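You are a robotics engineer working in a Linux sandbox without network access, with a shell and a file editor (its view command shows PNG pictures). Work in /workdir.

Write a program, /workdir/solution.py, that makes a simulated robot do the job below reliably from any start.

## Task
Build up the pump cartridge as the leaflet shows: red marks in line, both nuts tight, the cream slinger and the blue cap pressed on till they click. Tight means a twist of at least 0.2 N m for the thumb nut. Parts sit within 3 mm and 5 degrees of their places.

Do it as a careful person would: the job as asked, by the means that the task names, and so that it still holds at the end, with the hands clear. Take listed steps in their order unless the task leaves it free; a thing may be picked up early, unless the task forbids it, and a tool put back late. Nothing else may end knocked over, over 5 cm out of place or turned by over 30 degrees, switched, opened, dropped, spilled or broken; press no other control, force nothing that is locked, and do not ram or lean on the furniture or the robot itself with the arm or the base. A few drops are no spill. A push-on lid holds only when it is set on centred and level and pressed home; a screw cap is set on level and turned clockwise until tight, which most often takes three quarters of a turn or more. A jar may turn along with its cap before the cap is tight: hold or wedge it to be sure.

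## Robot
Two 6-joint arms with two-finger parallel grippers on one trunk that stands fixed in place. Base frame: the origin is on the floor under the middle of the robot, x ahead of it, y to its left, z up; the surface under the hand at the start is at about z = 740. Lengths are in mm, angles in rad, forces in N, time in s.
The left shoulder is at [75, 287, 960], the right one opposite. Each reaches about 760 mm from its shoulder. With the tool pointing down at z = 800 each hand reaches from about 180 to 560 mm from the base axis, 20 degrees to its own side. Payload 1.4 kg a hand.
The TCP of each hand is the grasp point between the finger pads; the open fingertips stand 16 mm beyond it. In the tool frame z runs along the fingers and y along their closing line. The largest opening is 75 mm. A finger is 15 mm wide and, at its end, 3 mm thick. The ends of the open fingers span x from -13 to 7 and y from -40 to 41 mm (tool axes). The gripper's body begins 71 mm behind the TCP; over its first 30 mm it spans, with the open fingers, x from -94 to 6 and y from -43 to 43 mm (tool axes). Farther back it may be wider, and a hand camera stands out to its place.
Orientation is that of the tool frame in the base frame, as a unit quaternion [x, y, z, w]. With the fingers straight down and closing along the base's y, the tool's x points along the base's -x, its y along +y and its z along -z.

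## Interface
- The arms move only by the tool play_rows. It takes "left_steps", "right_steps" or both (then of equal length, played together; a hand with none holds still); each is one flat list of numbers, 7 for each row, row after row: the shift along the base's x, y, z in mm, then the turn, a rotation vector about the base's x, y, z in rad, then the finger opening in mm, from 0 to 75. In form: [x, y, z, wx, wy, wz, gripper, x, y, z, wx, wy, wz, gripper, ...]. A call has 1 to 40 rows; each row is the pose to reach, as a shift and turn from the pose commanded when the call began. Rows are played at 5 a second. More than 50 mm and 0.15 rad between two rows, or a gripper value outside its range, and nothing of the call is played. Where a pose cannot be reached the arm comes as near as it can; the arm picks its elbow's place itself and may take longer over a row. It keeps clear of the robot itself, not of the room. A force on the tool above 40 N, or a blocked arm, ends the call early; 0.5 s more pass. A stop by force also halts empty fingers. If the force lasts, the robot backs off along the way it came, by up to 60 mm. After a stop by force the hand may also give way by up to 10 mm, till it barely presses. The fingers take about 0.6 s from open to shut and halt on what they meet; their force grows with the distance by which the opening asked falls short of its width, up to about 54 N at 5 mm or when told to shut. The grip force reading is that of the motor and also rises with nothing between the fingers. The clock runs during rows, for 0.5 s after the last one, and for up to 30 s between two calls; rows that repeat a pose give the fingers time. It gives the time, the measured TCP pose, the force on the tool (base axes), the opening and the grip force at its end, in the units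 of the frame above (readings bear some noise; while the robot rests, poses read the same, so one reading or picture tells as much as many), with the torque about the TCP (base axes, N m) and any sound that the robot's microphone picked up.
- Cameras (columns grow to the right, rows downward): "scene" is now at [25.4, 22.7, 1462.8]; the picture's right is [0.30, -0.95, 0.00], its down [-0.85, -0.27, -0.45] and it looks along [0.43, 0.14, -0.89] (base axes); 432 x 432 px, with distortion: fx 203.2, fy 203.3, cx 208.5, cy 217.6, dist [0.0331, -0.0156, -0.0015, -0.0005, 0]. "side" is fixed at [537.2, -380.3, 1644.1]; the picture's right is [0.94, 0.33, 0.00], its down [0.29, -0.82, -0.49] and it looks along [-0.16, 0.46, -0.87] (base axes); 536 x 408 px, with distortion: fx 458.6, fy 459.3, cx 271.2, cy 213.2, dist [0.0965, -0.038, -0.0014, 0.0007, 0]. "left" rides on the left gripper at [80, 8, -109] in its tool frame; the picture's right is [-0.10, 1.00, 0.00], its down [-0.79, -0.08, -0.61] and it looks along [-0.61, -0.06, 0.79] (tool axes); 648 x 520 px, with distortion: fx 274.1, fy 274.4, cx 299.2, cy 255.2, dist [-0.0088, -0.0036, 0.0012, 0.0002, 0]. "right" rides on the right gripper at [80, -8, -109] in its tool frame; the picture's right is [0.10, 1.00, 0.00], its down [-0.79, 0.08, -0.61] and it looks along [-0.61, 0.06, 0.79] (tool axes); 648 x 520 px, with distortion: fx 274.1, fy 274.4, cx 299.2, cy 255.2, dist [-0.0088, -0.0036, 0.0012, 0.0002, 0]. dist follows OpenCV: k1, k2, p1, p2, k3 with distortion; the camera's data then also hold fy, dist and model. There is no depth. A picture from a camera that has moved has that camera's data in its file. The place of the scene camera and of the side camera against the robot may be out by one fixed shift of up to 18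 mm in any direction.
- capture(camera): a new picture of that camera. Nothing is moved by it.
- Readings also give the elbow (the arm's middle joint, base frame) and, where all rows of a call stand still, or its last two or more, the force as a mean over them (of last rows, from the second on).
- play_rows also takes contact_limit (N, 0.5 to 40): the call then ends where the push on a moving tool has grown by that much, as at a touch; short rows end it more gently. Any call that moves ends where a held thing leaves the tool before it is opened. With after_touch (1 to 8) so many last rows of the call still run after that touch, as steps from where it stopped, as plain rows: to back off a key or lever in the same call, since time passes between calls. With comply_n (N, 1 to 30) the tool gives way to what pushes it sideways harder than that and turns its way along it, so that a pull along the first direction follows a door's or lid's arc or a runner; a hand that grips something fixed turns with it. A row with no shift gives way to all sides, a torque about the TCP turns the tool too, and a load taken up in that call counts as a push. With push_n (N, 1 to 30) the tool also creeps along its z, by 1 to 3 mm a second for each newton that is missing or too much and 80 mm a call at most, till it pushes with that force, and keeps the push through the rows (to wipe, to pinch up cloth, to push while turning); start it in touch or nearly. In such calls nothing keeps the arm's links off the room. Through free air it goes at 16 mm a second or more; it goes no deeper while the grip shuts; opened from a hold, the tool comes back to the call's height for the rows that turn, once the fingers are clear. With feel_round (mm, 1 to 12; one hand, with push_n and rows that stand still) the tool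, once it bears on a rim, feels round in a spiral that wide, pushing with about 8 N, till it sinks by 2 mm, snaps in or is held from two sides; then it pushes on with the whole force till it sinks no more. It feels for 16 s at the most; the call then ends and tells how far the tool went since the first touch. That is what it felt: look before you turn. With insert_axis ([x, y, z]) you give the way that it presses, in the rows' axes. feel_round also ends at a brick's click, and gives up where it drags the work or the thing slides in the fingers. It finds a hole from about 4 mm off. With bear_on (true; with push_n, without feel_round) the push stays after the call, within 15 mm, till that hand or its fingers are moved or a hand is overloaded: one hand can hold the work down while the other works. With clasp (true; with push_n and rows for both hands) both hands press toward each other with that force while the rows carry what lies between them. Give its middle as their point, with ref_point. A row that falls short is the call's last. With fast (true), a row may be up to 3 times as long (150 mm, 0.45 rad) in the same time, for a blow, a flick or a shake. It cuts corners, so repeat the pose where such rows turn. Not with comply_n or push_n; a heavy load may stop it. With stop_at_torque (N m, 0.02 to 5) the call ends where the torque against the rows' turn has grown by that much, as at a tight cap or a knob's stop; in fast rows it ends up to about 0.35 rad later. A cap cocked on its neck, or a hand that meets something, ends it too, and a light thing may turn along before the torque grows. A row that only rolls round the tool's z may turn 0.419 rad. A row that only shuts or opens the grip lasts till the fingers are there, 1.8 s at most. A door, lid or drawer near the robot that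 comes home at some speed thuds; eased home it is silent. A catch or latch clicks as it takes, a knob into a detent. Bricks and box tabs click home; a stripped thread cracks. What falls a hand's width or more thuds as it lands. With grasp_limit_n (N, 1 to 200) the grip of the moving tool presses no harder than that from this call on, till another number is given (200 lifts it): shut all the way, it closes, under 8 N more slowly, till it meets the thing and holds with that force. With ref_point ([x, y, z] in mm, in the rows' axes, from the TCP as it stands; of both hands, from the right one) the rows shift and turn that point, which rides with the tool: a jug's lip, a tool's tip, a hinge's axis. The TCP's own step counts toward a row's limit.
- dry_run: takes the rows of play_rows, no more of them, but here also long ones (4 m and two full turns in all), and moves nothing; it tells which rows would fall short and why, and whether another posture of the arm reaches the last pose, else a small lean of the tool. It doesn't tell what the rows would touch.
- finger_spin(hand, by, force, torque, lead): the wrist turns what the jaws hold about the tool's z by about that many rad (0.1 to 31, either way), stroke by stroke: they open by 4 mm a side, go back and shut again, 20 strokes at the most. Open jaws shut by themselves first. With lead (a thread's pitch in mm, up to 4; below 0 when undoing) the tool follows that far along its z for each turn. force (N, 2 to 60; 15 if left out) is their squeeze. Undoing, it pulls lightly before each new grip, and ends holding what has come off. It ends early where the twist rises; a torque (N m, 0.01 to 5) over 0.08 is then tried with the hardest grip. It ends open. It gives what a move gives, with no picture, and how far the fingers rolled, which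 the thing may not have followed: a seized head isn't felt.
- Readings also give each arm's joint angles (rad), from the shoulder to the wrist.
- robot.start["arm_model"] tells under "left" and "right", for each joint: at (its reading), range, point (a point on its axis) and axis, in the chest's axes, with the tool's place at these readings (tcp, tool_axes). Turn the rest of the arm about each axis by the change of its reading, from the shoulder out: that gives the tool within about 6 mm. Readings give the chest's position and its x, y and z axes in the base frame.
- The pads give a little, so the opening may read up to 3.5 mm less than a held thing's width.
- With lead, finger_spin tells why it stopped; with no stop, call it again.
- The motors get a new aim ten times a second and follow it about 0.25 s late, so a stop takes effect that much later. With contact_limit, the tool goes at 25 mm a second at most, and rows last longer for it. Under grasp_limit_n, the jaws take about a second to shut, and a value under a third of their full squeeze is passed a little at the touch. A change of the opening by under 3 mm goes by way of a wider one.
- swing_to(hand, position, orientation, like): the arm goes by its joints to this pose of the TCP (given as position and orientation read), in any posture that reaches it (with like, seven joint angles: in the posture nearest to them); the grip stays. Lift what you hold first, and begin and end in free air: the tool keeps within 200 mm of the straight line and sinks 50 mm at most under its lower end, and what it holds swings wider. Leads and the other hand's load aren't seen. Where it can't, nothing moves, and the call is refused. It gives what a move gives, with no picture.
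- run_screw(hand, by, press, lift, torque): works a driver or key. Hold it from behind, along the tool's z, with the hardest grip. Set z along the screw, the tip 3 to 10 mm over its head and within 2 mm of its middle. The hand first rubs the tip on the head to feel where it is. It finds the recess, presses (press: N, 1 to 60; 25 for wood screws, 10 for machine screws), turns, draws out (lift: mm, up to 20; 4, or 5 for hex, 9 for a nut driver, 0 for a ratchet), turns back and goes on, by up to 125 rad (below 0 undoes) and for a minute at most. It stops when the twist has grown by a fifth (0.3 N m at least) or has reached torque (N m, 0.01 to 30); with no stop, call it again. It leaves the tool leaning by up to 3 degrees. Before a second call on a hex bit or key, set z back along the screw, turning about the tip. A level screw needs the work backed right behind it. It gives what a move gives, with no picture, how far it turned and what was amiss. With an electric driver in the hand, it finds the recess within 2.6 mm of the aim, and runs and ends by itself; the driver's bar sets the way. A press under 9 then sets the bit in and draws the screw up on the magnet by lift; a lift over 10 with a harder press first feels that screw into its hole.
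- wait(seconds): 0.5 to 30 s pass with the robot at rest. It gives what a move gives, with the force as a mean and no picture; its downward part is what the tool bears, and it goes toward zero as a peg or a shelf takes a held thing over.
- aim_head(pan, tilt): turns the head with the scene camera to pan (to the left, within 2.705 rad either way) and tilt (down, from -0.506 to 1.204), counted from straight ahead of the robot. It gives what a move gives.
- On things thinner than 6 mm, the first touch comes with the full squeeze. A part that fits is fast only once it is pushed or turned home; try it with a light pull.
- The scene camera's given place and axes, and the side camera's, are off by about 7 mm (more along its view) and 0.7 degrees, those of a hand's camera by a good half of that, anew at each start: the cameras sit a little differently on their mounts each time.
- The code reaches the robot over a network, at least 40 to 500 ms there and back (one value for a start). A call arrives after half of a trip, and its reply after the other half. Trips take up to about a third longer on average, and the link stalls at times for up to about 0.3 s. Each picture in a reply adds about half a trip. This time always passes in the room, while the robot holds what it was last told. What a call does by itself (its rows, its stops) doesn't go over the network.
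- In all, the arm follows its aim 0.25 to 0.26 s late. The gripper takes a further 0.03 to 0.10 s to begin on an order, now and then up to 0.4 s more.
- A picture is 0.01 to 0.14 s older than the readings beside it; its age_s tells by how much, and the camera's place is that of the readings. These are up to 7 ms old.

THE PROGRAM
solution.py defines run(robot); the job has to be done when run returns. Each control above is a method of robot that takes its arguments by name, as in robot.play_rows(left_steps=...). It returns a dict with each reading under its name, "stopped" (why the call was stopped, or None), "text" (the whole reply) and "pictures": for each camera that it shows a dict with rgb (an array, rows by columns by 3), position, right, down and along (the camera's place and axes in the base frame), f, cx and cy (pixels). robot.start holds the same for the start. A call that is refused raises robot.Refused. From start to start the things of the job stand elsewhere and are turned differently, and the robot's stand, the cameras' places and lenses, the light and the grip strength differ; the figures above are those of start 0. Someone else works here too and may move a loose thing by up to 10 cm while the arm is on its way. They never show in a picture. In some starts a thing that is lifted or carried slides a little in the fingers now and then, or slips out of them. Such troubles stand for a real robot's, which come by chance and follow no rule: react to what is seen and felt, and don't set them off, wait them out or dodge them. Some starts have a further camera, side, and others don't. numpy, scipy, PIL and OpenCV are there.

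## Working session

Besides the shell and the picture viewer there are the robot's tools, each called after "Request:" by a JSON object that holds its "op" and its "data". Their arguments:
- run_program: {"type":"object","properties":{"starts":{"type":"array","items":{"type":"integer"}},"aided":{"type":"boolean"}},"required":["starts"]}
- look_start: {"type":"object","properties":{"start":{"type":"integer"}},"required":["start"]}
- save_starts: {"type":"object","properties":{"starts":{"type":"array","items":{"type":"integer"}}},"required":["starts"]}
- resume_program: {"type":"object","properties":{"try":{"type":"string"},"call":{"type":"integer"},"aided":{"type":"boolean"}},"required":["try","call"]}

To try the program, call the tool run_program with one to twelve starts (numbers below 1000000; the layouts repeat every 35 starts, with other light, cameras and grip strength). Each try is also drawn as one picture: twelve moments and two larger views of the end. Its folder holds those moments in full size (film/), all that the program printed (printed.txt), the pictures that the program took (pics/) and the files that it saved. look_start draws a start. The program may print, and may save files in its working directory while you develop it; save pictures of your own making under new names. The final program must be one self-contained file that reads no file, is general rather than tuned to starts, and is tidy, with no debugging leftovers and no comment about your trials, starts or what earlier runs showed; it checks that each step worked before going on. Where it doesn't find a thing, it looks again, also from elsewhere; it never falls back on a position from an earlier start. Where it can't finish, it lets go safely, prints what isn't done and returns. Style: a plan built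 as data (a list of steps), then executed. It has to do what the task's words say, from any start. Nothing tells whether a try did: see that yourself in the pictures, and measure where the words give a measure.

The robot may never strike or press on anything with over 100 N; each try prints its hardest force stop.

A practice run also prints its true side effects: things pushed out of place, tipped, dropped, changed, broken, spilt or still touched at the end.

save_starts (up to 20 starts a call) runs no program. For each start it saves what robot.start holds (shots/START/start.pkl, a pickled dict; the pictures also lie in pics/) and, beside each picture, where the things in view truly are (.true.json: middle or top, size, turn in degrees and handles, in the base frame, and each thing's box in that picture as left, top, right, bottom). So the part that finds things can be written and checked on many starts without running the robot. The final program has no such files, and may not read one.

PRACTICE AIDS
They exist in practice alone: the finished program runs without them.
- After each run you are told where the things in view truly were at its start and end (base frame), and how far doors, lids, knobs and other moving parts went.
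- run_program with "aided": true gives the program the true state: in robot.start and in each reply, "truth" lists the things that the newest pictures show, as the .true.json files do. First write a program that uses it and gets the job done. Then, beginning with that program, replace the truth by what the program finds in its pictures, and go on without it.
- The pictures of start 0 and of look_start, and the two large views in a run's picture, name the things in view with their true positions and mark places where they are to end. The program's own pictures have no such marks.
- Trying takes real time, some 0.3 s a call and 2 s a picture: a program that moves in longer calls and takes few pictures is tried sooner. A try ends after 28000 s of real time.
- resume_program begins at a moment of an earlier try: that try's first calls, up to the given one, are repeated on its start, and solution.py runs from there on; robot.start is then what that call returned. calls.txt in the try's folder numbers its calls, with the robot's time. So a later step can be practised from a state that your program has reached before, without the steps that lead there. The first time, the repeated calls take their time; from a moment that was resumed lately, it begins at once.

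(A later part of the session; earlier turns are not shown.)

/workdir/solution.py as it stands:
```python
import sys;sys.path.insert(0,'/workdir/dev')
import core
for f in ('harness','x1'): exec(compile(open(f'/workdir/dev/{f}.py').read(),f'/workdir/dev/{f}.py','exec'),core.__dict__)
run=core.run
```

Request:
{"op": "run_program", "data": {"starts": [401,409,410,411,412,413,414,415,416,417,418,419], "aided": true}}

```text
start 401: the program ran to its end; ended at 2685 s after 927 calls; force stops 0; side effects: none; picture: runs/043_start401/film.png
truly, at the start (base frame, mm): cartridge stand middle [520.0, 303.0, 794.0], turned 80.0 degrees; thick stator ring middle [388.0, 350.0, 751.0], turned 116.0 degrees; middle plate middle [392.0, 633.0, 760.0], turned 29.0 degrees; thin stator ring middle [625.0, 676.0, 757.0], turned 171.0 degrees; end cover middle [357.0, 506.0, 761.0], turned -122.0 degrees; tall rotor middle [609.0, 169.0, 766.0], turned 6.0 degrees; short rotor middle [257.0, 650.0, 762.0], turned -172.0 degrees; long vane middle [331.0, 60.0, 760.0], turned -90.0 degrees; short vane middle [427.0, 240.0, 748.0], turned 129.0 degrees; dowel pin middle [396.0, 60.0, 759.0], turned -90.0 degrees; clamp washer middle [396.0, -50.0, 764.0], turned -90.0 degrees; long vane middle [331.0, 5.0, 760.0], turned -90.0 degrees; short vane middle [617.0, -135.0, 748.0], turned 127.0 degrees; dowel pin middle [396.0, 5.0, 759.0], turned -90.0 degrees; clamp washer middle [396.0, -105.0, 764.0], turned -90.0 degrees; bearing bush middle [633.0, -98.0, 748.0], turned -78.0 degrees
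truly, at the end (base frame, mm): cartridge stand middle [520.0, 303.0, 794.0], turned 80.0 degrees; thick stator ring middle [520.0, 304.0, 785.0], turned 80.0 degrees; middle plate middle [521.0, 304.0, 801.0], turned 80.0 degrees; thin stator ring middle [520.0, 304.0, 814.0], turned 79.0 degrees; end cover middle [519.0, 303.0, 828.0], turned 80.0 degrees; tall rotor middle [520.0, 304.0, 789.0], turned 80.0 degrees; short rotor middle [520.0, 303.0, 828.0], turned 80.0 degrees; long vane middle [517.0, 290.0, 785.0], turned 81.0 degrees; short vane middle [522.0, 319.0, 814.0], turned -100.0 degrees; dowel pin middle [508.0, 333.0, 775.0], turned 170.0 degrees; clamp washer middle [527.0, 343.0, 836.0], turned 13.0 degrees; long vane middle [523.0, 321.0, 785.0], turned 80.0 degrees; dowel pin middle [498.0, 279.0, 775.0], turned -11.0 degrees; clamp washer middle [513.0, 264.0, 836.0], turned -40.0 degrees; bearing bush middle [519.0, 303.0, 833.0], turned -11.0 degrees; exhaust valve middle [498.0, 307.0, 835.0], turned 163.0 degrees

start 409: the program ran to its end; ended at 2051 s after 718 calls; force stops 0; side effects: none; picture: runs/043_start409/film.png
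truly, at the start (base frame, mm): cartridge stand middle [369.0, 189.0, 794.0], turned -3.0 degrees; thick stator ring middle [536.0, 184.0, 751.0], turned 119.0 degrees; middle plate middle [435.0, 522.0, 760.0], turned -67.0 degrees; thin stator ring middle [324.0, 528.0, 763.0], turned -116.0 degrees; end cover middle [625.0, 503.0, 754.0], turned 145.0 degrees; tall rotor middle [594.0, 330.0, 764.0], turned -2.0 degrees; short rotor middle [256.0, 320.0, 762.0], turned 99.0 degrees; long vane middle [331.0, -90.0, 760.0], turned -90.0 degrees; short vane middle [263.0, -131.0, 748.0], turned -80.0 degrees; dowel pin middle [396.0, -90.0, 759.0], turned -90.0 degrees; clamp washer middle [396.0, -200.0, 764.0], turned -90.0 degrees; long vane middle [331.0, -145.0, 760.0], turned -90.0 degrees; short vane middle [615.0, -245.0, 748.0], turned -78.0 degrees; dowel pin middle [396.0, -145.0, 759.0], turned -90.0 degrees; clamp washer middle [396.0, -255.0, 764.0], turned -90.0 degrees; bearing bush middle [307.0, 55.0, 748.0], turned -123.0 degrees
truly, at the end (base frame, mm): cartridge stand middle [369.0, 189.0, 794.0], turned -3.0 degrees; thick stator ring middle [369.0, 189.0, 785.0], turned -3.0 degrees; middle plate middle [370.0, 189.0, 801.0], turned -3.0 degrees; thin stator ring middle [370.0, 189.0, 814.0], turned -2.0 degrees; end cover middle [370.0, 190.0, 828.0], turned -2.0 degrees; tall rotor middle [369.0, 189.0, 789.0], turned -2.0 degrees; short rotor middle [369.0, 190.0, 828.0], turned -3.0 degrees; clamp washer middle [410.0, 187.0, 836.0], turned -26.0 degrees; bearing bush middle [369.0, 190.0, 833.0], turned -34.0 degrees; exhaust valve middle [371.0, 211.0, 835.0], turned -55.0 degrees; thumb nut middle [410.0, 187.0, 847.0], turned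 -155.0 degrees; thumb nut middle [329.0, 191.0, 847.0], turned -125.0 degrees; gas ballast cap middle [369.0, 168.0, 838.0], turned 165.0 degrees; oil slinger middle [369.0, 190.0, 848.0], turned -139.0 degrees; castings board middle [436.0, 405.0, 747.0], turned -90.0 degrees; small parts board middle [436.0, -175.0, 751.0], turned -90.0 degrees

start 410: the program ran to its end; ended at 1830 s after 687 calls; force stops 0; side effects: none; picture: runs/043_start410/film.png
truly, at the start (base frame, mm): cartridge stand middle [274.0, 170.0, 794.0], turned -6.0 degrees; thick stator ring middle [256.0, 300.0, 751.0], turned -12.0 degrees; middle plate middle [445.0, 618.0, 754.0], turned -109.0 degrees; thin stator ring middle [290.0, 570.0, 763.0], turned -97.0 degrees; end cover middle [490.0, 174.0, 746.0], turned 6.0 degrees; tall rotor middle [425.0, 85.0, 766.0], turned -174.0 degrees; short rotor middle [487.0, 424.0, 777.0], turned 23.0 degrees; long vane middle [281.0, -40.0, 760.0], turned -90.0 degrees; short vane middle [517.0, 104.0, 748.0], turned 136.0 degrees; dowel pin middle [346.0, -40.0, 759.0], turned -90.0 degrees; clamp washer middle [346.0, -150.0, 764.0], turned -90.0 degrees; long vane middle [281.0, -95.0, 760.0], turned -90.0 degrees; short vane middle [539.0, -152.0, 748.0], turned 116.0 degrees; dowel pin middle [346.0, -95.0, 759.0], turned -90.0 degrees; clamp washer middle [346.0, -205.0, 764.0], turned -90.0 degrees; bearing bush middle [389.0, 166.0, 748.0], turned -127.0 degrees
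truly, at the end (base frame, mm): cartridge stand middle [274.0, 170.0, 794.0], turned -6.0 degrees; thick stator ring middle [274.0, 169.0, 785.0], turned -5.0 degrees; middle plate middle [274.0, 169.0, 801.0], turned 174.0 degrees; thin stator ring middle [274.0, 170.0, 814.0], turned -6.0 degrees; end cover middle [273.0, 169.0, 828.0], turned -6.0 degrees; tall rotor middle [273.0, 170.0, 789.0], turned 174.0 degrees; short rotor middle [274.0, 170.0, 828.0], turned -6.0 degrees; long vane middle [289.0, 168.0, 785.0], turned -7.0 degrees; clamp washer middle [314.0, 166.0, 836.0], turned 74.0 degrees; long vane middle [258.0, 171.0, 785.0], turned -6.0 degrees; clamp washer middle [233.0, 173.0, 836.0], turned -36.0 degrees; bearing bush middle [274.0, 169.0, 833.0], turned 104.0 degrees; exhaust valve middle [275.0, 191.0, 835.0], turned -91.0 degrees; thumb nut middle [314.0, 165.0, 847.0], turned -129.0 degrees; thumb nut middle [233.0, 174.0, 847.0], turned -108.0 degrees; gas ballast cap middle [271.0, 148.0, 838.0], turned 115.0 degrees

start 411: the program ran to its end; ended at 1809 s after 682 calls; force stops 0; side effects: none; picture: runs/043_start411/film.png
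truly, at the start (base frame, mm): cartridge stand middle [341.0, 77.0, 794.0], turned 7.0 degrees; thick stator ring middle [239.0, 262.0, 759.0], turned 150.0 degrees; middle plate middle [492.0, 545.0, 760.0], turned 154.0 degrees; thin stator ring middle [259.0, 560.0, 762.0], turned 71.0 degrees; end cover middle [484.0, 421.0, 761.0], turned -38.0 degrees; tall rotor middle [529.0, 195.0, 766.0], turned -118.0 degrees; short rotor middle [259.0, 452.0, 777.0], turned 41.0 degrees; long vane middle [281.0, -90.0, 760.0], turned -90.0 degrees; short vane middle [455.0, 24.0, 748.0], turned -54.0 degrees; dowel pin middle [346.0, -90.0, 759.0], turned -90.0 degrees; clamp washer middle [346.0, -200.0, 764.0], turned -90.0 degrees; long vane middle [281.0, -145.0, 760.0], turned -90.0 degrees; short vane middle [206.0, -96.0, 748.0], turned 100.0 degrees; dowel pin middle [346.0, -145.0, 759.0], turned -90.0 degrees; clamp washer middle [346.0, -255.0, 764.0], turned -90.0 degrees; bearing bush middle [460.0, 163.0, 748.0], turned 79.0 degrees
truly, at the end (base frame, mm): cartridge stand middle [341.0, 77.0, 794.0], turned 7.0 degrees; thick stator ring middle [342.0, 78.0, 785.0], turned 7.0 degrees; middle plate middle [341.0, 78.0, 801.0], turned -173.0 degrees; thin stator ring middle [342.0, 78.0, 814.0], turned 7.0 degrees; end cover middle [342.0, 77.0, 828.0], turned 7.0 degrees; tall rotor middle [341.0, 78.0, 789.0], turned -173.0 degrees; short rotor middle [342.0, 77.0, 828.0], turned 7.0 degrees; clamp washer middle [301.0, 73.0, 836.0], turned -114.0 degrees; clamp washer middle [382.0, 83.0, 836.0], turned 163.0 degrees; bearing bush middle [342.0, 77.0, 833.0], turned -14.0 degrees; exhaust valve middle [340.0, 99.0, 835.0], turned -157.0 degrees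; thumb nut middle [301.0, 73.0, 847.0], turned 81.0 degrees; thumb nut middle [382.0, 82.0, 847.0], turned 20.0 degrees; gas ballast cap middle [345.0, 56.0, 838.0], turned -80.0 degrees; oil slinger middle [342.0, 77.0, 848.0], turned -51.0 degrees; small parts board middle [386.0, -175.0, 751.0], turned -90.0 degrees

start 412: the program ran to its end; ended at 1978 s after 683 calls; force stops 0; side effects: none; picture: runs/043_start412/film.png
truly, at the start (base frame, mm): cartridge stand middle [515.0, 203.0, 794.0], turned 107.0 degrees; thick stator ring middle [422.0, 558.0, 766.0], turned -36.0 degrees; middle plate middle [436.0, 702.0, 753.0], turned 4.0 degrees; thin stator ring middle [629.0, 650.0, 757.0], turned -17.0 degrees; end cover middle [468.0, 378.0, 755.0], turned 171.0 degrees; tall rotor middle [332.0, 320.0, 766.0], turned 136.0 degrees; short rotor middle [637.0, 561.0, 769.0], turned -32.0 degrees; long vane middle [381.0, 10.0, 760.0], turned -90.0 degrees; short vane middle [507.0, 88.0, 748.0], turned 158.0 degrees; dowel pin middle [446.0, 10.0, 759.0], turned -90.0 degrees; clamp washer middle [446.0, -100.0, 764.0], turned -90.0 degrees; long vane middle [381.0, -45.0, 760.0], turned -90.0 degrees; short vane middle [621.0, 142.0, 748.0], turned -31.0 degrees; dowel pin middle [446.0, -45.0, 759.0], turned -90.0 degrees; clamp washer middle [446.0, -155.0, 764.0], turned -90.0 degrees; bearing bush middle [308.0, 110.0, 748.0], turned 13.0 degrees
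truly, at the end (base frame, mm): cartridge stand middle [515.0, 203.0, 794.0], turned 107.0 degrees; thick stator ring middle [515.0, 204.0, 785.0], turned 107.0 degrees; middle plate middle [515.0, 203.0, 801.0], turned -73.0 degrees; thin stator ring middle [515.0, 203.0, 814.0], turned 106.0 degrees; end cover middle [515.0, 202.0, 828.0], turned 107.0 degrees; tall rotor middle [515.0, 203.0, 789.0], turned 107.0 degrees; short rotor middle [515.0, 202.0, 828.0], turned -73.0 degrees; clamp washer middle [503.0, 242.0, 836.0], turned 180.0 degrees; clamp washer middle [526.0, 165.0, 836.0], turned 30.0 degrees; bearing bush middle [515.0, 202.0, 833.0], turned 106.0 degrees; exhaust valve middle [495.0, 196.0, 835.0], turned 51.0 degrees; thumb nut middle [526.0, 164.0, 847.0], turned 106.0 degrees; thumb nut middle [503.0, 242.0, 847.0], turned -44.0 degrees; gas ballast cap middle [536.0, 208.0, 838.0], turned -159.0 degrees; oil slinger middle [515.0, 202.0, 848.0], turned 30.0 degrees; cartridge leaflet middle [787.0, 208.0, 873.0], turned -91.0 degrees

start 413: the program ran to its end; ended at 1863 s after 633 calls; force stops 0; side effects: none; picture: runs/043_start413/film.png
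truly, at the start (base frame, mm): cartridge stand middle [360.0, 192.0, 794.0], turned -80.0 degrees; thick stator ring middle [267.0, 331.0, 751.0], turned -172.0 degrees; middle plate middle [413.0, 686.0, 745.0], turned 172.0 degrees; thin stator ring middle [279.0, 665.0, 760.0], turned 73.0 degrees; end cover middle [415.0, 464.0, 761.0], turned -95.0 degrees; tall rotor middle [501.0, 340.0, 766.0], turned -112.0 degrees; short rotor middle [522.0, 554.0, 777.0], turned 25.0 degrees; long vane middle [281.0, 10.0, 760.0], turned -90.0 degrees; short vane middle [366.0, -268.0, 748.0], turned 82.0 degrees; dowel pin middle [346.0, 10.0, 759.0], turned -90.0 degrees; clamp washer middle [346.0, -100.0, 764.0], turned -90.0 degrees; long vane middle [281.0, -45.0, 760.0], turned -90.0 degrees; short vane middle [531.0, -255.0, 748.0], turned -62.0 degrees; dowel pin middle [346.0, -45.0, 759.0], turned -90.0 degrees; clamp washer middle [346.0, -155.0, 764.0], turned -90.0 degrees; bearing bush middle [229.0, 201.0, 748.0], turned -81.0 degrees
truly, at the end (base frame, mm): cartridge stand middle [360.0, 192.0, 794.0], turned -80.0 degrees; thick stator ring middle [360.0, 191.0, 785.0], turned -80.0 degrees; middle plate middle [360.0, 192.0, 801.0], turned 100.0 degrees; thin stator ring middle [360.0, 193.0, 814.0], turned -80.0 degrees; end cover middle [360.0, 192.0, 828.0], turned -80.0 degrees; tall rotor middle [360.0, 191.0, 789.0], turned -81.0 degrees; short rotor middle [360.0, 191.0, 828.0], turned -80.0 degrees; clamp washer middle [353.0, 231.0, 836.0], turned -45.0 degrees; bearing bush middle [359.0, 191.0, 833.0], turned -159.0 degrees; exhaust valve middle [381.0, 196.0, 835.0], turned 22.0 degrees; thumb nut middle [367.0, 152.0, 847.0],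 turned 172.0 degrees; thumb nut middle [353.0, 232.0, 847.0], turned -81.0 degrees; gas ballast cap middle [339.0, 188.0, 838.0], turned 41.0 degrees; oil slinger middle [360.0, 191.0, 848.0], turned -159.0 degrees; small parts board middle [386.0, -75.0, 751.0], turned -90.0 degrees; castings board middle [384.0, 522.0, 747.0], turned -91.0 degrees

start 414: the program ran to its end; ended at 1708 s after 647 calls; force stops 0; side effects: none; picture: runs/043_start414/film.png
truly, at the start (base frame, mm): cartridge stand middle [447.0, 36.0, 794.0], turned -177.0 degrees; thick stator ring middle [387.0, 184.0, 751.0], turned -73.0 degrees; middle plate middle [523.0, 559.0, 753.0], turned 0.0 degrees; thin stator ring middle [375.0, 573.0, 757.0], turned -98.0 degrees; end cover middle [465.0, 337.0, 761.0], turned -91.0 degrees; tall rotor middle [667.0, 147.0, 766.0], turned 178.0 degrees; short rotor middle [679.0, 429.0, 762.0], turned -1.0 degrees; long vane middle [381.0, -90.0, 760.0], turned -90.0 degrees; short vane middle [322.0, 64.0, 748.0], turned 153.0 degrees; dowel pin middle [446.0, -90.0, 759.0], turned -90.0 degrees; clamp washer middle [446.0, -200.0, 764.0], turned -90.0 degrees; long vane middle [381.0, -145.0, 760.0], turned -90.0 degrees; short vane middle [292.0, -92.0, 748.0], turned -161.0 degrees; dowel pin middle [446.0, -145.0, 759.0], turned -90.0 degrees; clamp washer middle [446.0, -255.0, 764.0], turned -90.0 degrees; bearing bush middle [301.0, 182.0, 748.0], turned -112.0 degrees
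truly, at the end (base frame, mm): cartridge stand middle [447.0, 36.0, 794.0], turned -177.0 degrees; thick stator ring middle [447.0, 36.0, 785.0], turned -177.0 degrees; middle plate middle [447.0, 37.0, 801.0], turned 3.0 degrees; thin stator ring middle [448.0, 36.0, 814.0], turned -177.0 degrees; end cover middle [446.0, 36.0, 828.0], turned -176.0 degrees; tall rotor middle [447.0, 36.0, 789.0], turned -177.0 degrees; short rotor middle [447.0, 36.0, 828.0], turned 3.0 degrees; short vane middle [462.0, 37.0, 814.0], turned -177.0 degrees; clamp washer middle [487.0, 38.0, 836.0], turned -96.0 degrees; long vane middle [463.0, 37.0, 785.0], turned 3.0 degrees; short vane middle [431.0, 35.0, 814.0], turned 3.0 degrees; clamp washer middle [407.0, 34.0, 836.0], turned 64.0 degrees; bearing bush middle [447.0, 35.0, 833.0], turned -31.0 degrees; exhaust valve middle [448.0, 14.0, 835.0], turned -159.0 degrees; thumb nut middle [487.0, 39.0, 847.0], turned 17.0 degrees; thumb nut middle [406.0, 34.0, 847.0], turned 29.0 degrees

start 415: the program ran to its end; ended at 1492 s after 617 calls; force stops 0; side effects: none; picture: runs/043_start415/film.png
truly, at the start (base frame, mm): cartridge stand middle [491.0, 149.0, 794.0], turned -93.0 degrees; thick stator ring middle [335.0, 151.0, 751.0], turned 112.0 degrees; middle plate middle [434.0, 375.0, 760.0], turned -87.0 degrees; thin stator ring middle [279.0, 469.0, 761.0], turned -31.0 degrees; end cover middle [344.0, 300.0, 761.0], turned 107.0 degrees; tall rotor middle [524.0, 573.0, 766.0], turned -82.0 degrees; short rotor middle [615.0, 421.0, 762.0], turned -177.0 degrees; long vane middle [331.0, -90.0, 760.0], turned -90.0 degrees; short vane middle [669.0, -343.0, 748.0], turned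 -106.0 degrees; dowel pin middle [396.0, -90.0, 759.0], turned -90.0 degrees; clamp washer middle [396.0, -200.0, 764.0], turned -90.0 degrees; long vane middle [331.0, -145.0, 760.0], turned -90.0 degrees; short vane middle [267.0, -49.0, 748.0], turned 175.0 degrees; dowel pin middle [396.0, -145.0, 759.0], turned -90.0 degrees; clamp washer middle [396.0, -255.0, 764.0], turned -90.0 degrees; bearing bush middle [566.0, -13.0, 748.0], turned -88.0 degrees
truly, at the end (base frame, mm): cartridge stand middle [491.0, 149.0, 794.0], turned -93.0 degrees; thick stator ring middle [490.0, 149.0, 785.0], turned -93.0 degrees; middle plate middle [497.0, 156.0, 831.0], turned -92.0 degrees; thin stator ring middle [279.0, 469.0, 761.0], turned -31.0 degrees; end cover middle [344.0, 300.0, 761.0], turned 107.0 degrees; tall rotor middle [491.0, 149.0, 789.0], turned -93.0 degrees; short rotor middle [615.0, 421.0, 762.0], turned -177.0 degrees; long vane middle [491.0, 164.0, 785.0], turned -92.0 degrees; clamp washer middle [396.0, -200.0, 764.0], turned -90.0 degrees; long vane middle [490.0, 133.0, 785.0], turned -92.0 degrees; short vane middle [267.0, -49.0, 748.0], turned 175.0 degrees; clamp washer middle [396.0, -255.0, 764.0], turned -90.0 degrees; bearing bush middle [566.0, -13.0, 748.0], turned -88.0 degrees; exhaust valve middle [430.0, 37.0, 750.0], turned 99.0 degrees; thumb nut middle [449.0, -32.0, 749.0], turned -143.0 degrees; thumb nut middle [599.0, -270.0, 749.0], turned 164.0 degrees

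start 416: the program ran to its end; ended at 2173 s after 777 calls; force stops 0; side effects: none; picture: runs/043_start416/film.png
truly, at the start (base frame, mm): cartridge stand middle [606.0, 229.0, 794.0], turned -9.0 degrees; thick stator ring middle [483.0, 385.0, 766.0], turned -12.0 degrees; middle plate middle [659.0, 637.0, 745.0], turned -7.0 degrees; thin stator ring middle [490.0, 543.0, 763.0], turned -113.0 degrees; end cover middle [384.0, 238.0, 746.0], turned 143.0 degrees; tall rotor middle [695.0, 348.0, 764.0], turned -13.0 degrees; short rotor middle [350.0, 363.0, 762.0], turned 82.0 degrees; long vane middle [431.0, -40.0, 760.0], turned -90.0 degrees; short vane middle [455.0, 144.0, 748.0], turned -23.0 degrees; dowel pin middle [496.0, -40.0, 759.0], turned -90.0 degrees; clamp washer middle [496.0, -150.0, 764.0], turned -90.0 degrees; long vane middle [431.0, -95.0, 760.0], turned -90.0 degrees; short vane middle [548.0, 96.0, 748.0], turned -5.0 degrees; dowel pin middle [496.0, -95.0, 759.0], turned -90.0 degrees; clamp washer middle [496.0, -205.0, 764.0], turned -90.0 degrees; bearing bush middle [652.0, -319.0, 748.0], turned 126.0 degrees
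truly, at the end (base frame, mm): cartridge stand middle [562.0, 232.0, 794.0], turned -8.0 degrees; thick stator ring middle [562.0, 231.0, 785.0], turned -8.0 degrees; middle plate middle [561.0, 232.0, 801.0], turned -9.0 degrees; thin stator ring middle [562.0, 232.0, 814.0], turned -8.0 degrees; end cover middle [562.0, 231.0, 828.0], turned -8.0 degrees; tall rotor middle [562.0, 232.0, 789.0], turned -7.0 degrees; short rotor middle [562.0, 232.0, 828.0], turned -7.0 degrees; long vane middle [545.0, 234.0, 785.0], turned -7.0 degrees; short vane middle [579.0, 230.0, 814.0], turned -7.0 degrees; clamp washer middle [601.0, 226.0, 836.0], turned -74.0 degrees; long vane middle [579.0, 230.0, 785.0], turned -7.0 degrees; short vane middle [546.0, 234.0, 814.0], turned -7.0 degrees; clamp washer middle [521.0, 238.0, 836.0], turned -17.0 degrees; bearing bush middle [562.0, 232.0, 833.0], turned 31.0 degrees; exhaust valve middle [565.0, 252.0, 835.0], turned -48.0 degrees; thumb nut middle [522.0, 238.0, 847.0], turned -63.0 degrees

start 417: the program ran to its end; ended at 2105 s after 737 calls; force stops 0; side effects: none; picture: runs/043_start417/film.png
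truly, at the start (base frame, mm): cartridge stand middle [427.0, 248.0, 794.0], turned 104.0 degrees; thick stator ring middle [310.0, 450.0, 766.0], turned 156.0 degrees; middle plate middle [397.0, 624.0, 760.0], turned -147.0 degrees; thin stator ring middle [275.0, 573.0, 762.0], turned -96.0 degrees; end cover middle [522.0, 508.0, 761.0], turned 48.0 degrees; tall rotor middle [553.0, 321.0, 766.0], turned 79.0 degrees; short rotor middle [572.0, 614.0, 770.0], turned -75.0 degrees; long vane middle [354.0, 21.0, 760.0], turned -94.0 degrees; short vane middle [253.0, 233.0, 748.0], turned -32.0 degrees; dowel pin middle [418.0, 16.0, 759.0], turned -94.0 degrees; clamp washer middle [410.0, -94.0, 764.0], turned -94.0 degrees; long vane middle [350.0, -34.0, 760.0], turned -94.0 degrees; short vane middle [336.0, 89.0, 746.0], turned 108.0 degrees; dowel pin middle [414.0, -39.0, 759.0], turned -94.0 degrees; clamp washer middle [406.0, -148.0, 764.0], turned -94.0 degrees; bearing bush middle [644.0, -137.0, 748.0], turned -97.0 degrees
truly, at the end (base frame, mm): cartridge stand middle [427.0, 248.0, 794.0], turned 104.0 degrees; thick stator ring middle [427.0, 249.0, 785.0], turned 104.0 degrees; middle plate middle [427.0, 248.0, 801.0], turned 104.0 degrees; thin stator ring middle [427.0, 248.0, 814.0], turned 104.0 degrees; end cover middle [427.0, 248.0, 828.0], turned 103.0 degrees; tall rotor middle [427.0, 248.0, 789.0], turned 105.0 degrees; short rotor middle [427.0, 248.0, 828.0], turned -75.0 degrees; long vane middle [423.0, 264.0, 785.0], turned -76.0 degrees; short vane middle [431.0, 234.0, 814.0], turned -75.0 degrees; clamp washer middle [417.0, 288.0, 836.0], turned 21.0 degrees; long vane middle [431.0, 232.0, 785.0], turned -76.0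 degrees; clamp washer middle [437.0, 209.0, 836.0], turned -98.0 degrees; bearing bush middle [427.0, 248.0, 833.0], turned 54.0 degrees; exhaust valve middle [407.0, 242.0, 835.0], turned -133.0 degrees; thumb nut middle [437.0, 209.0, 847.0], turned -108.0 degrees; thumb nut middle [417.0, 287.0, 847.0], turned -175.0 degrees

start 418: the program ran to its end; ended at 1842 s after 683 calls; force stops 0; side effects: none; picture: runs/043_start418/film.png
truly, at the start (base frame, mm): cartridge stand middle [408.0, 150.0, 794.0], turned -145.0 degrees; thick stator ring middle [350.0, 463.0, 766.0], turned 158.0 degrees; middle plate middle [487.0, 590.0, 745.0], turned 159.0 degrees; thin stator ring middle [334.0, 577.0, 758.0], turned 159.0 degrees; end cover middle [549.0, 341.0, 761.0], turned 173.0 degrees; tall rotor middle [548.0, 191.0, 766.0], turned -141.0 degrees; short rotor middle [658.0, 488.0, 762.0], turned 65.0 degrees; long vane middle [386.0, -120.0, 760.0], turned -87.0 degrees; short vane middle [659.0, 62.0, 748.0], turned 126.0 degrees; dowel pin middle [451.0, -116.0, 759.0], turned -87.0 degrees; clamp washer middle [456.0, -226.0, 764.0], turned -87.0 degrees; long vane middle [388.0, -174.0, 760.0], turned -87.0 degrees; short vane middle [370.0, -362.0, 748.0], turned 125.0 degrees; dowel pin middle [453.0, -171.0, 759.0], turned -87.0 degrees; clamp washer middle [458.0, -281.0, 764.0], turned -87.0 degrees; bearing bush middle [534.0, 9.0, 748.0], turned 36.0 degrees
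truly, at the end (base frame, mm): cartridge stand middle [408.0, 150.0, 794.0], turned -145.0 degrees; thick stator ring middle [408.0, 150.0, 785.0], turned -145.0 degrees; middle plate middle [408.0, 150.0, 801.0], turned -145.0 degrees; thin stator ring middle [408.0, 150.0, 814.0], turned -145.0 degrees; end cover middle [407.0, 149.0, 828.0], turned -145.0 degrees; tall rotor middle [408.0, 150.0, 789.0], turned -145.0 degrees; short rotor middle [407.0, 150.0, 828.0], turned 36.0 degrees; long vane middle [395.0, 140.0, 785.0], turned 35.0 degrees; short vane middle [420.0, 159.0, 814.0], turned -146.0 degrees; clamp washer middle [375.0, 127.0, 836.0], turned 126.0 degrees; long vane middle [421.0, 159.0, 785.0], turned 36.0 degrees; clamp washer middle [441.0, 172.0, 836.0], turned -91.0 degrees; bearing bush middle [407.0, 150.0, 833.0], turned -118.0 degrees; exhaust valve middle [419.0, 132.0, 835.0], turned -29.0 degrees; thumb nut middle [441.0, 173.0, 847.0], turned 103.0 degrees; thumb nut middle [374.0, 127.0, 847.0], turned -29.0 degrees

start 419: the program ran to its end; ended at 1899 s after 696 calls; force stops 0; side effects: none; picture: runs/043_start419/film.png
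truly, at the start (base frame, mm): cartridge stand middle [524.0, 68.0, 794.0], turned 125.0 degrees; thick stator ring middle [343.0, 443.0, 766.0], turned 91.0 degrees; middle plate middle [344.0, 570.0, 745.0], turned -2.0 degrees; thin stator ring middle [629.0, 449.0, 748.0], turned 23.0 degrees; end cover middle [354.0, 202.0, 746.0], turned -134.0 degrees; tall rotor middle [592.0, 207.0, 766.0], turned 163.0 degrees; short rotor middle [479.0, 311.0, 777.0], turned -104.0 degrees; long vane middle [331.0, -90.0, 760.0], turned -90.0 degrees; short vane middle [252.0, -338.0, 748.0], turned 130.0 degrees; dowel pin middle [396.0, -90.0, 759.0], turned -90.0 degrees; clamp washer middle [396.0, -200.0, 764.0], turned -90.0 degrees; long vane middle [331.0, -145.0, 760.0], turned -90.0 degrees; short vane middle [647.0, -334.0, 748.0], turned 58.0 degrees; dowel pin middle [396.0, -145.0, 759.0], turned -90.0 degrees; clamp washer middle [396.0, -255.0, 764.0], turned -90.0 degrees; bearing bush middle [260.0, -251.0, 748.0], turned -63.0 degrees
truly, at the end (base frame, mm): cartridge stand middle [499.0, 100.0, 794.0], turned 124.0 degrees; thick stator ring middle [500.0, 100.0, 785.0], turned 124.0 degrees; middle plate middle [500.0, 101.0, 801.0], turned -56.0 degrees; thin stator ring middle [500.0, 100.0, 814.0], turned 124.0 degrees; end cover middle [500.0, 100.0, 828.0], turned 125.0 degrees; tall rotor middle [499.0, 100.0, 789.0], turned 125.0 degrees; short rotor middle [500.0, 100.0, 828.0], turned 124.0 degrees; clamp washer middle [477.0, 133.0, 836.0], turned -115.0 degrees; short vane middle [508.0, 87.0, 814.0], turned 125.0 degrees; clamp washer middle [523.0, 67.0, 836.0], turned -70.0 degrees; bearing bush middle [500.0, 100.0, 833.0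], turned 95.0 degrees; exhaust valve middle [482.0, 88.0, 835.0], turned 15.0 degrees; thumb nut middle [522.0, 67.0, 847.0], turned 1.0 degrees; thumb nut middle [476.0, 134.0, 847.0], turned -31.0 degrees; gas ballast cap middle [518.0, 112.0, 838.0], turned 42.0 degrees; oil slinger middle [500.0, 100.0, 848.0], turned 136.0 degrees
```

```bash
cd /workdir; cp /tmp/solution_42.py solution.py; python dev/sm.py '043*' 2>&1 | cut -c1-700; cd dev; ./lf 043_start415 190 620 " see \|follow_tray" | cut -c1-190 | head -120
```

```text
## 043_start401: 44 !stopped in row 17 (left hand): the arm was blocked;  stopped in row 17 (left hand): the ar; 44 [+] stopped in row 17 (left hand): arm was blocked; commanded pose is now; 45 !stopped in row 18 (left hand): the arm was blocked;  stopped in row 18 (left hand): the ar; 119 sv; 173 [2+] stand is not where it was; 297 SLIP x3; 424 [7+] left arm cannot go straight there; 426 !stopped in row 13 (left hand): the arm was blocked;  stopped in row 13 (left hand): the ar; 435 !stopped in row 14 (left hand): the arm was blocked;  stopped in row 14 (left hand): the ar; 435 [7+] stopped in row 14 (left hand): arm was blocked; commanded pose is now; 473 !left hand out of reach, approache
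## 043_start409: 93 sv; 170 SLIP; 516 TQ x3; 651 !snap x2; 686 [19+] left arm cannot go straight there; 718 end real 2560s cpu 274s; 
## 043_start410: 57 sv; 147 SLIP; 482 TQ x2; 629 !snap x2; 687 end real 2268s cpu 217s; 
## 043_start411: 64 sv; 111 [2+] thick stator ring is not where it was; 452 TQ x2; 577 [16+] bearing bush does not go in; 615 !snap x2; 682 end real 2362s cpu 237s; 
## 043_start412: 69 sv; 392 [12+] left arm cannot go straight there; 492 TQ x2; 613 !snap x2; 683 end real 2544s cpu 290s; 
## 043_start413: 39 sv; 91 SLIP+thud; 434 TQ x3; 564 !snap; 589 !"right hand out of reach, approached as far as the arm can: row 2 (row 2: the arm would me; 592 !pop; 600 !snap; 633 end real 2268s cpu 193s; 
## 043_start414: 51 sv; 198 [6+] middle plate is not where it was; 358 [12+] washer does not go home; 458 TQ; 493 [15+] left arm cannot go straight there; 534 TQ; 589 !snap x2; 647 end real 2261s cpu 215s; 
## 043_start415: 39 sv; 207 SLIP; 321 [6+] no middle plate is to be seen x5; 611 [6+]GAVE UP middle plate ('no middle plate is to be seen'); 617 end real 1762s cpu 357s; 
## 043_start416: 57 sv; 103 [1+] left arm cannot go straight there; 529 TQ x3; 685 !snap; 725 [18+] blue cap does not go in; 746 !snap; 777 end real 2677s cpu 273s; 
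## 043_start417: 76 sv; 392 [13+] left arm cannot go straight there; 420 [14+] thumb nut is not where it was; 490 TQ x3; 619 [16+] bearing bush does not go home; 677 !snap x2; 737 end real 2741s cpu 259s; 
## 043_start418: 63 sv; 205 SLIP; 465 TQ x2; 582 [17+] slinger is not where it was; 625 !snap x2; 683 end real 2302s cpu 235s; 
## 043_start419: 51 sv; 491 TQ x2; 636 !snap x2; 696 end real 2398s cpu 238s; 
 190 line_up 
 192 tap 21.5 aim [0 0] [-0.9 -0.1 20.9] [-0.8 -1.2 16.2] F [-2.8 1.1 -0.1] 
 193 lower [-0.6 -0.8 16] lean 12 left 
 198 inspect [0.66 -0.11] [197, 198] [([-15, -0.8], 34, 1, 0), ([16, -0.2], 34, 1, 0)] 
 198 ==== checkpoint 6 long vane real 874s cpu 113s
 198 choose_grip middle plate at [435 377 755] cost 0.82 left w=60.0 lean=0 
 204 close_on 59.8 of 60.0 
 207 !! play_rows stopped in row 13 (left hand): the held thing left the tool; the commanded pose is now the measured one ['stopped in row 13 (left ha
 207 line_up TROUBLE stopped in row 13 (left hand): the held thing left the tool; the commanded pose is now the measured one
 207 PRINT trying again: stopped in row 13 (left hand): the held thing left the tool; the commanded pose is now the measured one
 215 identify [502.5 237.5 775] middle plate 0.15 tilt 25 proof 0 [4.0s]
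 221 identify [550 235 775] middle plate -0.09 tilt 1 proof 0 [2.7s]
 221 identify [447.5 65 775] middle plate 0.09 tilt 0 proof 0 [2.7s]
 227 identify [542.5 245 775] middle plate -0.03 tilt 0 proof 0 [2.9s]
 233 identify [502.5 267.5 775] middle plate -0.12 tilt 0 proof 0 [2.9s]
 239 identify [570 20 775] middle plate 0.15 tilt 16 proof 0 [1.7s]
 245 identify [547.5 -17.5 775] middle plate 0.17 tilt 1 proof 0 [2.2s]
 252 identify [580 237.5 749] middle plate 0.18 tilt 0 proof 0 [2.0s]
 258 identify [552.5 200 775] middle plate -0.04 tilt 1 proof 0 [2.9s]
 258 identify [547.5 212.5 775] middle plate 0.15 tilt 1 proof 0 [4.2s]
 264 seek middle plate [] true [([497, 156, 831], -92, 36)] [56.6s]
 297 sweep [2.1s]
 297 identify [325 -552.5 775] middle plate -0.03 tilt 27 proof 0 
 303 identify [352.5 -512.5 775] middle plate -0.13 tilt 0 proof 0 
 303 identify [572.5 187.5 762] middle plate 0.12 tilt 1 proof 0 [2.6s]
 309 identify [530 212.5 775] middle plate -0.21 tilt 1 proof 0 [3.7s]
 309 identify [377.5 -555 775] middle plate -0.09 tilt 24 proof 0 
 315 identify [392.5 -507.5 775] middle plate 0.08 tilt 25 proof 0 [1.1s]
 315 identify [287.5 -535 775] middle plate -0.16 tilt 0 proof 0 
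 321 identify [315 -495 775] middle plate -0.18 tilt 14 proof 0 [1.3s]
 321 PRINT trying again: no middle plate is to be seen
 355 sweep [1.9s]
 355 identify [320 -545 775] middle plate -0.10 tilt 1 proof 0 
 361 identify [360 -552.5 775] middle plate -0.07 tilt 23 proof 0 
 367 identify [312.5 -552.5 775] middle plate -0.19 tilt 0 proof 0 [1.1s]
 367 identify [562.5 190 775] middle plate 0.10 tilt 3 proof 0 [2.9s]
 373 identify [280 -552.5 775] middle plate -0.05 tilt 26 proof 0 
 379 identify [327.5 -552.5 749] middle plate -0.14 tilt 1 proof 0 [1.0s]
 379 PRINT trying again: no middle plate is to be seen
 413 sweep [2.2s]
 413 identify [325 -547.5 775] middle plate -0.10 tilt 1 proof 0 
 419 identify [277.5 -550 775] middle plate -0.18 tilt 26 proof 0 [1.1s]
 419 identify [285 -540 775] middle plate -0.09 tilt 0 proof 0 
 425 identify [285 -492.5 775] middle plate -0.14 tilt 1 proof 0 [1.2s]
 425 identify [562.5 190 775] middle plate 0.08 tilt 0 proof 0 [3.1s]
 431 identify [560 165 775] middle plate -0.04 tilt 0 proof 0 [2.8s]
 431 identify [365 -552.5 775] middle plate -0.08 tilt 0 proof 0 
 437 identify [412.5 -555 762] middle plate -0.19 tilt 0 proof 0 [1.0s]
 437 PRINT trying again: no middle plate is to be seen
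 471 sweep [2.0s]
 471 identify [387.5 312.5 762] middle plate 0.32 tilt 5 proof 0 [2.1s]
 477 identify [357.5 300 762] middle plate 0.62 tilt 0 proof 0 [3.0s]
 477 identify [320 -545 775] middle plate -0.09 tilt 1 proof 0 
 483 identify [362.5 -520 762] middle plate 0.03 tilt 20 proof 0 [1.1s]
 483 identify [360 -552.5 775] middle plate -0.07 tilt 24 proof 0 
 489 identify [402.5 -527.5 762] middle plate 0.03 tilt 22 proof 0 [1.0s]
 489 identify [562.5 185 775] middle plate 0.11 tilt 2 proof 0 [2.7s]
 495 identify [545 140 775] middle plate -0.05 tilt 1 proof 0 [4.3s]
 495 PRINT trying again: no middle plate is to be seen
 529 sweep [2.1s]
 529 identify [320 -545 775] middle plate -0.09 tilt 1 proof 0 
 535 identify [357.5 -512.5 762] middle plate -0.16 tilt 1 proof 0 [1.0s]
 535 identify [360 -552.5 775] middle plate -0.05 tilt 24 proof 0 
 541 identify [400 -525 775] middle plate -0.14 tilt 1 proof 0 
 541 identify [562.5 190 775] middle plate 0.08 tilt 0 proof 0 [2.4s]
 547 identify [540 225 775] middle plate -0.10 tilt 1 proof 0 [3.9s]
 547 identify [370 307.5 762] middle plate 0.26 tilt 1 proof 0 [1.9s]
 553 identify [355 297.5 775] middle plate 0.47 tilt 1 proof 0 [2.6s]
 553 PRINT trying again: no middle plate is to be seen
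 587 sweep [1.9s]
 587 identify [320 -545 775] middle plate -0.10 tilt 1 proof 0 
 593 identify [362.5 -522.5 762] middle plate -0.14 tilt 20 proof 0 [1.1s]
 593 identify [377.5 307.5 762] middle plate 0.23 tilt 2 proof 0 [2.0s]
 599 identify [360 295 762] middle plate 0.48 tilt 0 proof 0 [2.8s]
 599 identify [360 -552.5 775] middle plate -0.09 tilt 23 proof 0 
 605 identify [317.5 -535 762] middle plate -0.05 tilt 21 proof 0 
 605 identify [562.5 182.5 775] middle plate 0.11 tilt 2 proof 0 [2.5s]
 611 identify [607.5 162.5 749] middle plate -0.10 tilt 1 proof 0 [1.2s]
 611 GAVE UP middle plate Trouble('no middle plate is to be seen')
 615 END 16 [([0, 0], 0, 0, 0), ([0.1, -1], 34, 0, 0), ([-7.3, 5.6], 55, 1, 36), ([0, 0], 23, 0, 0), ([-15, -0.8], 34, 1, 0), ([
 617 END 16 [([0, 0], 0, 0, 0), ([0.1, -1], 34, 0, 0), ([-7.3, 5.6], 55, 1, 36), ([0, 0], 23, 0, 0), ([-15, -0.8], 34, 1, 0), ([
 617 end real 1762s cpu 357s
```

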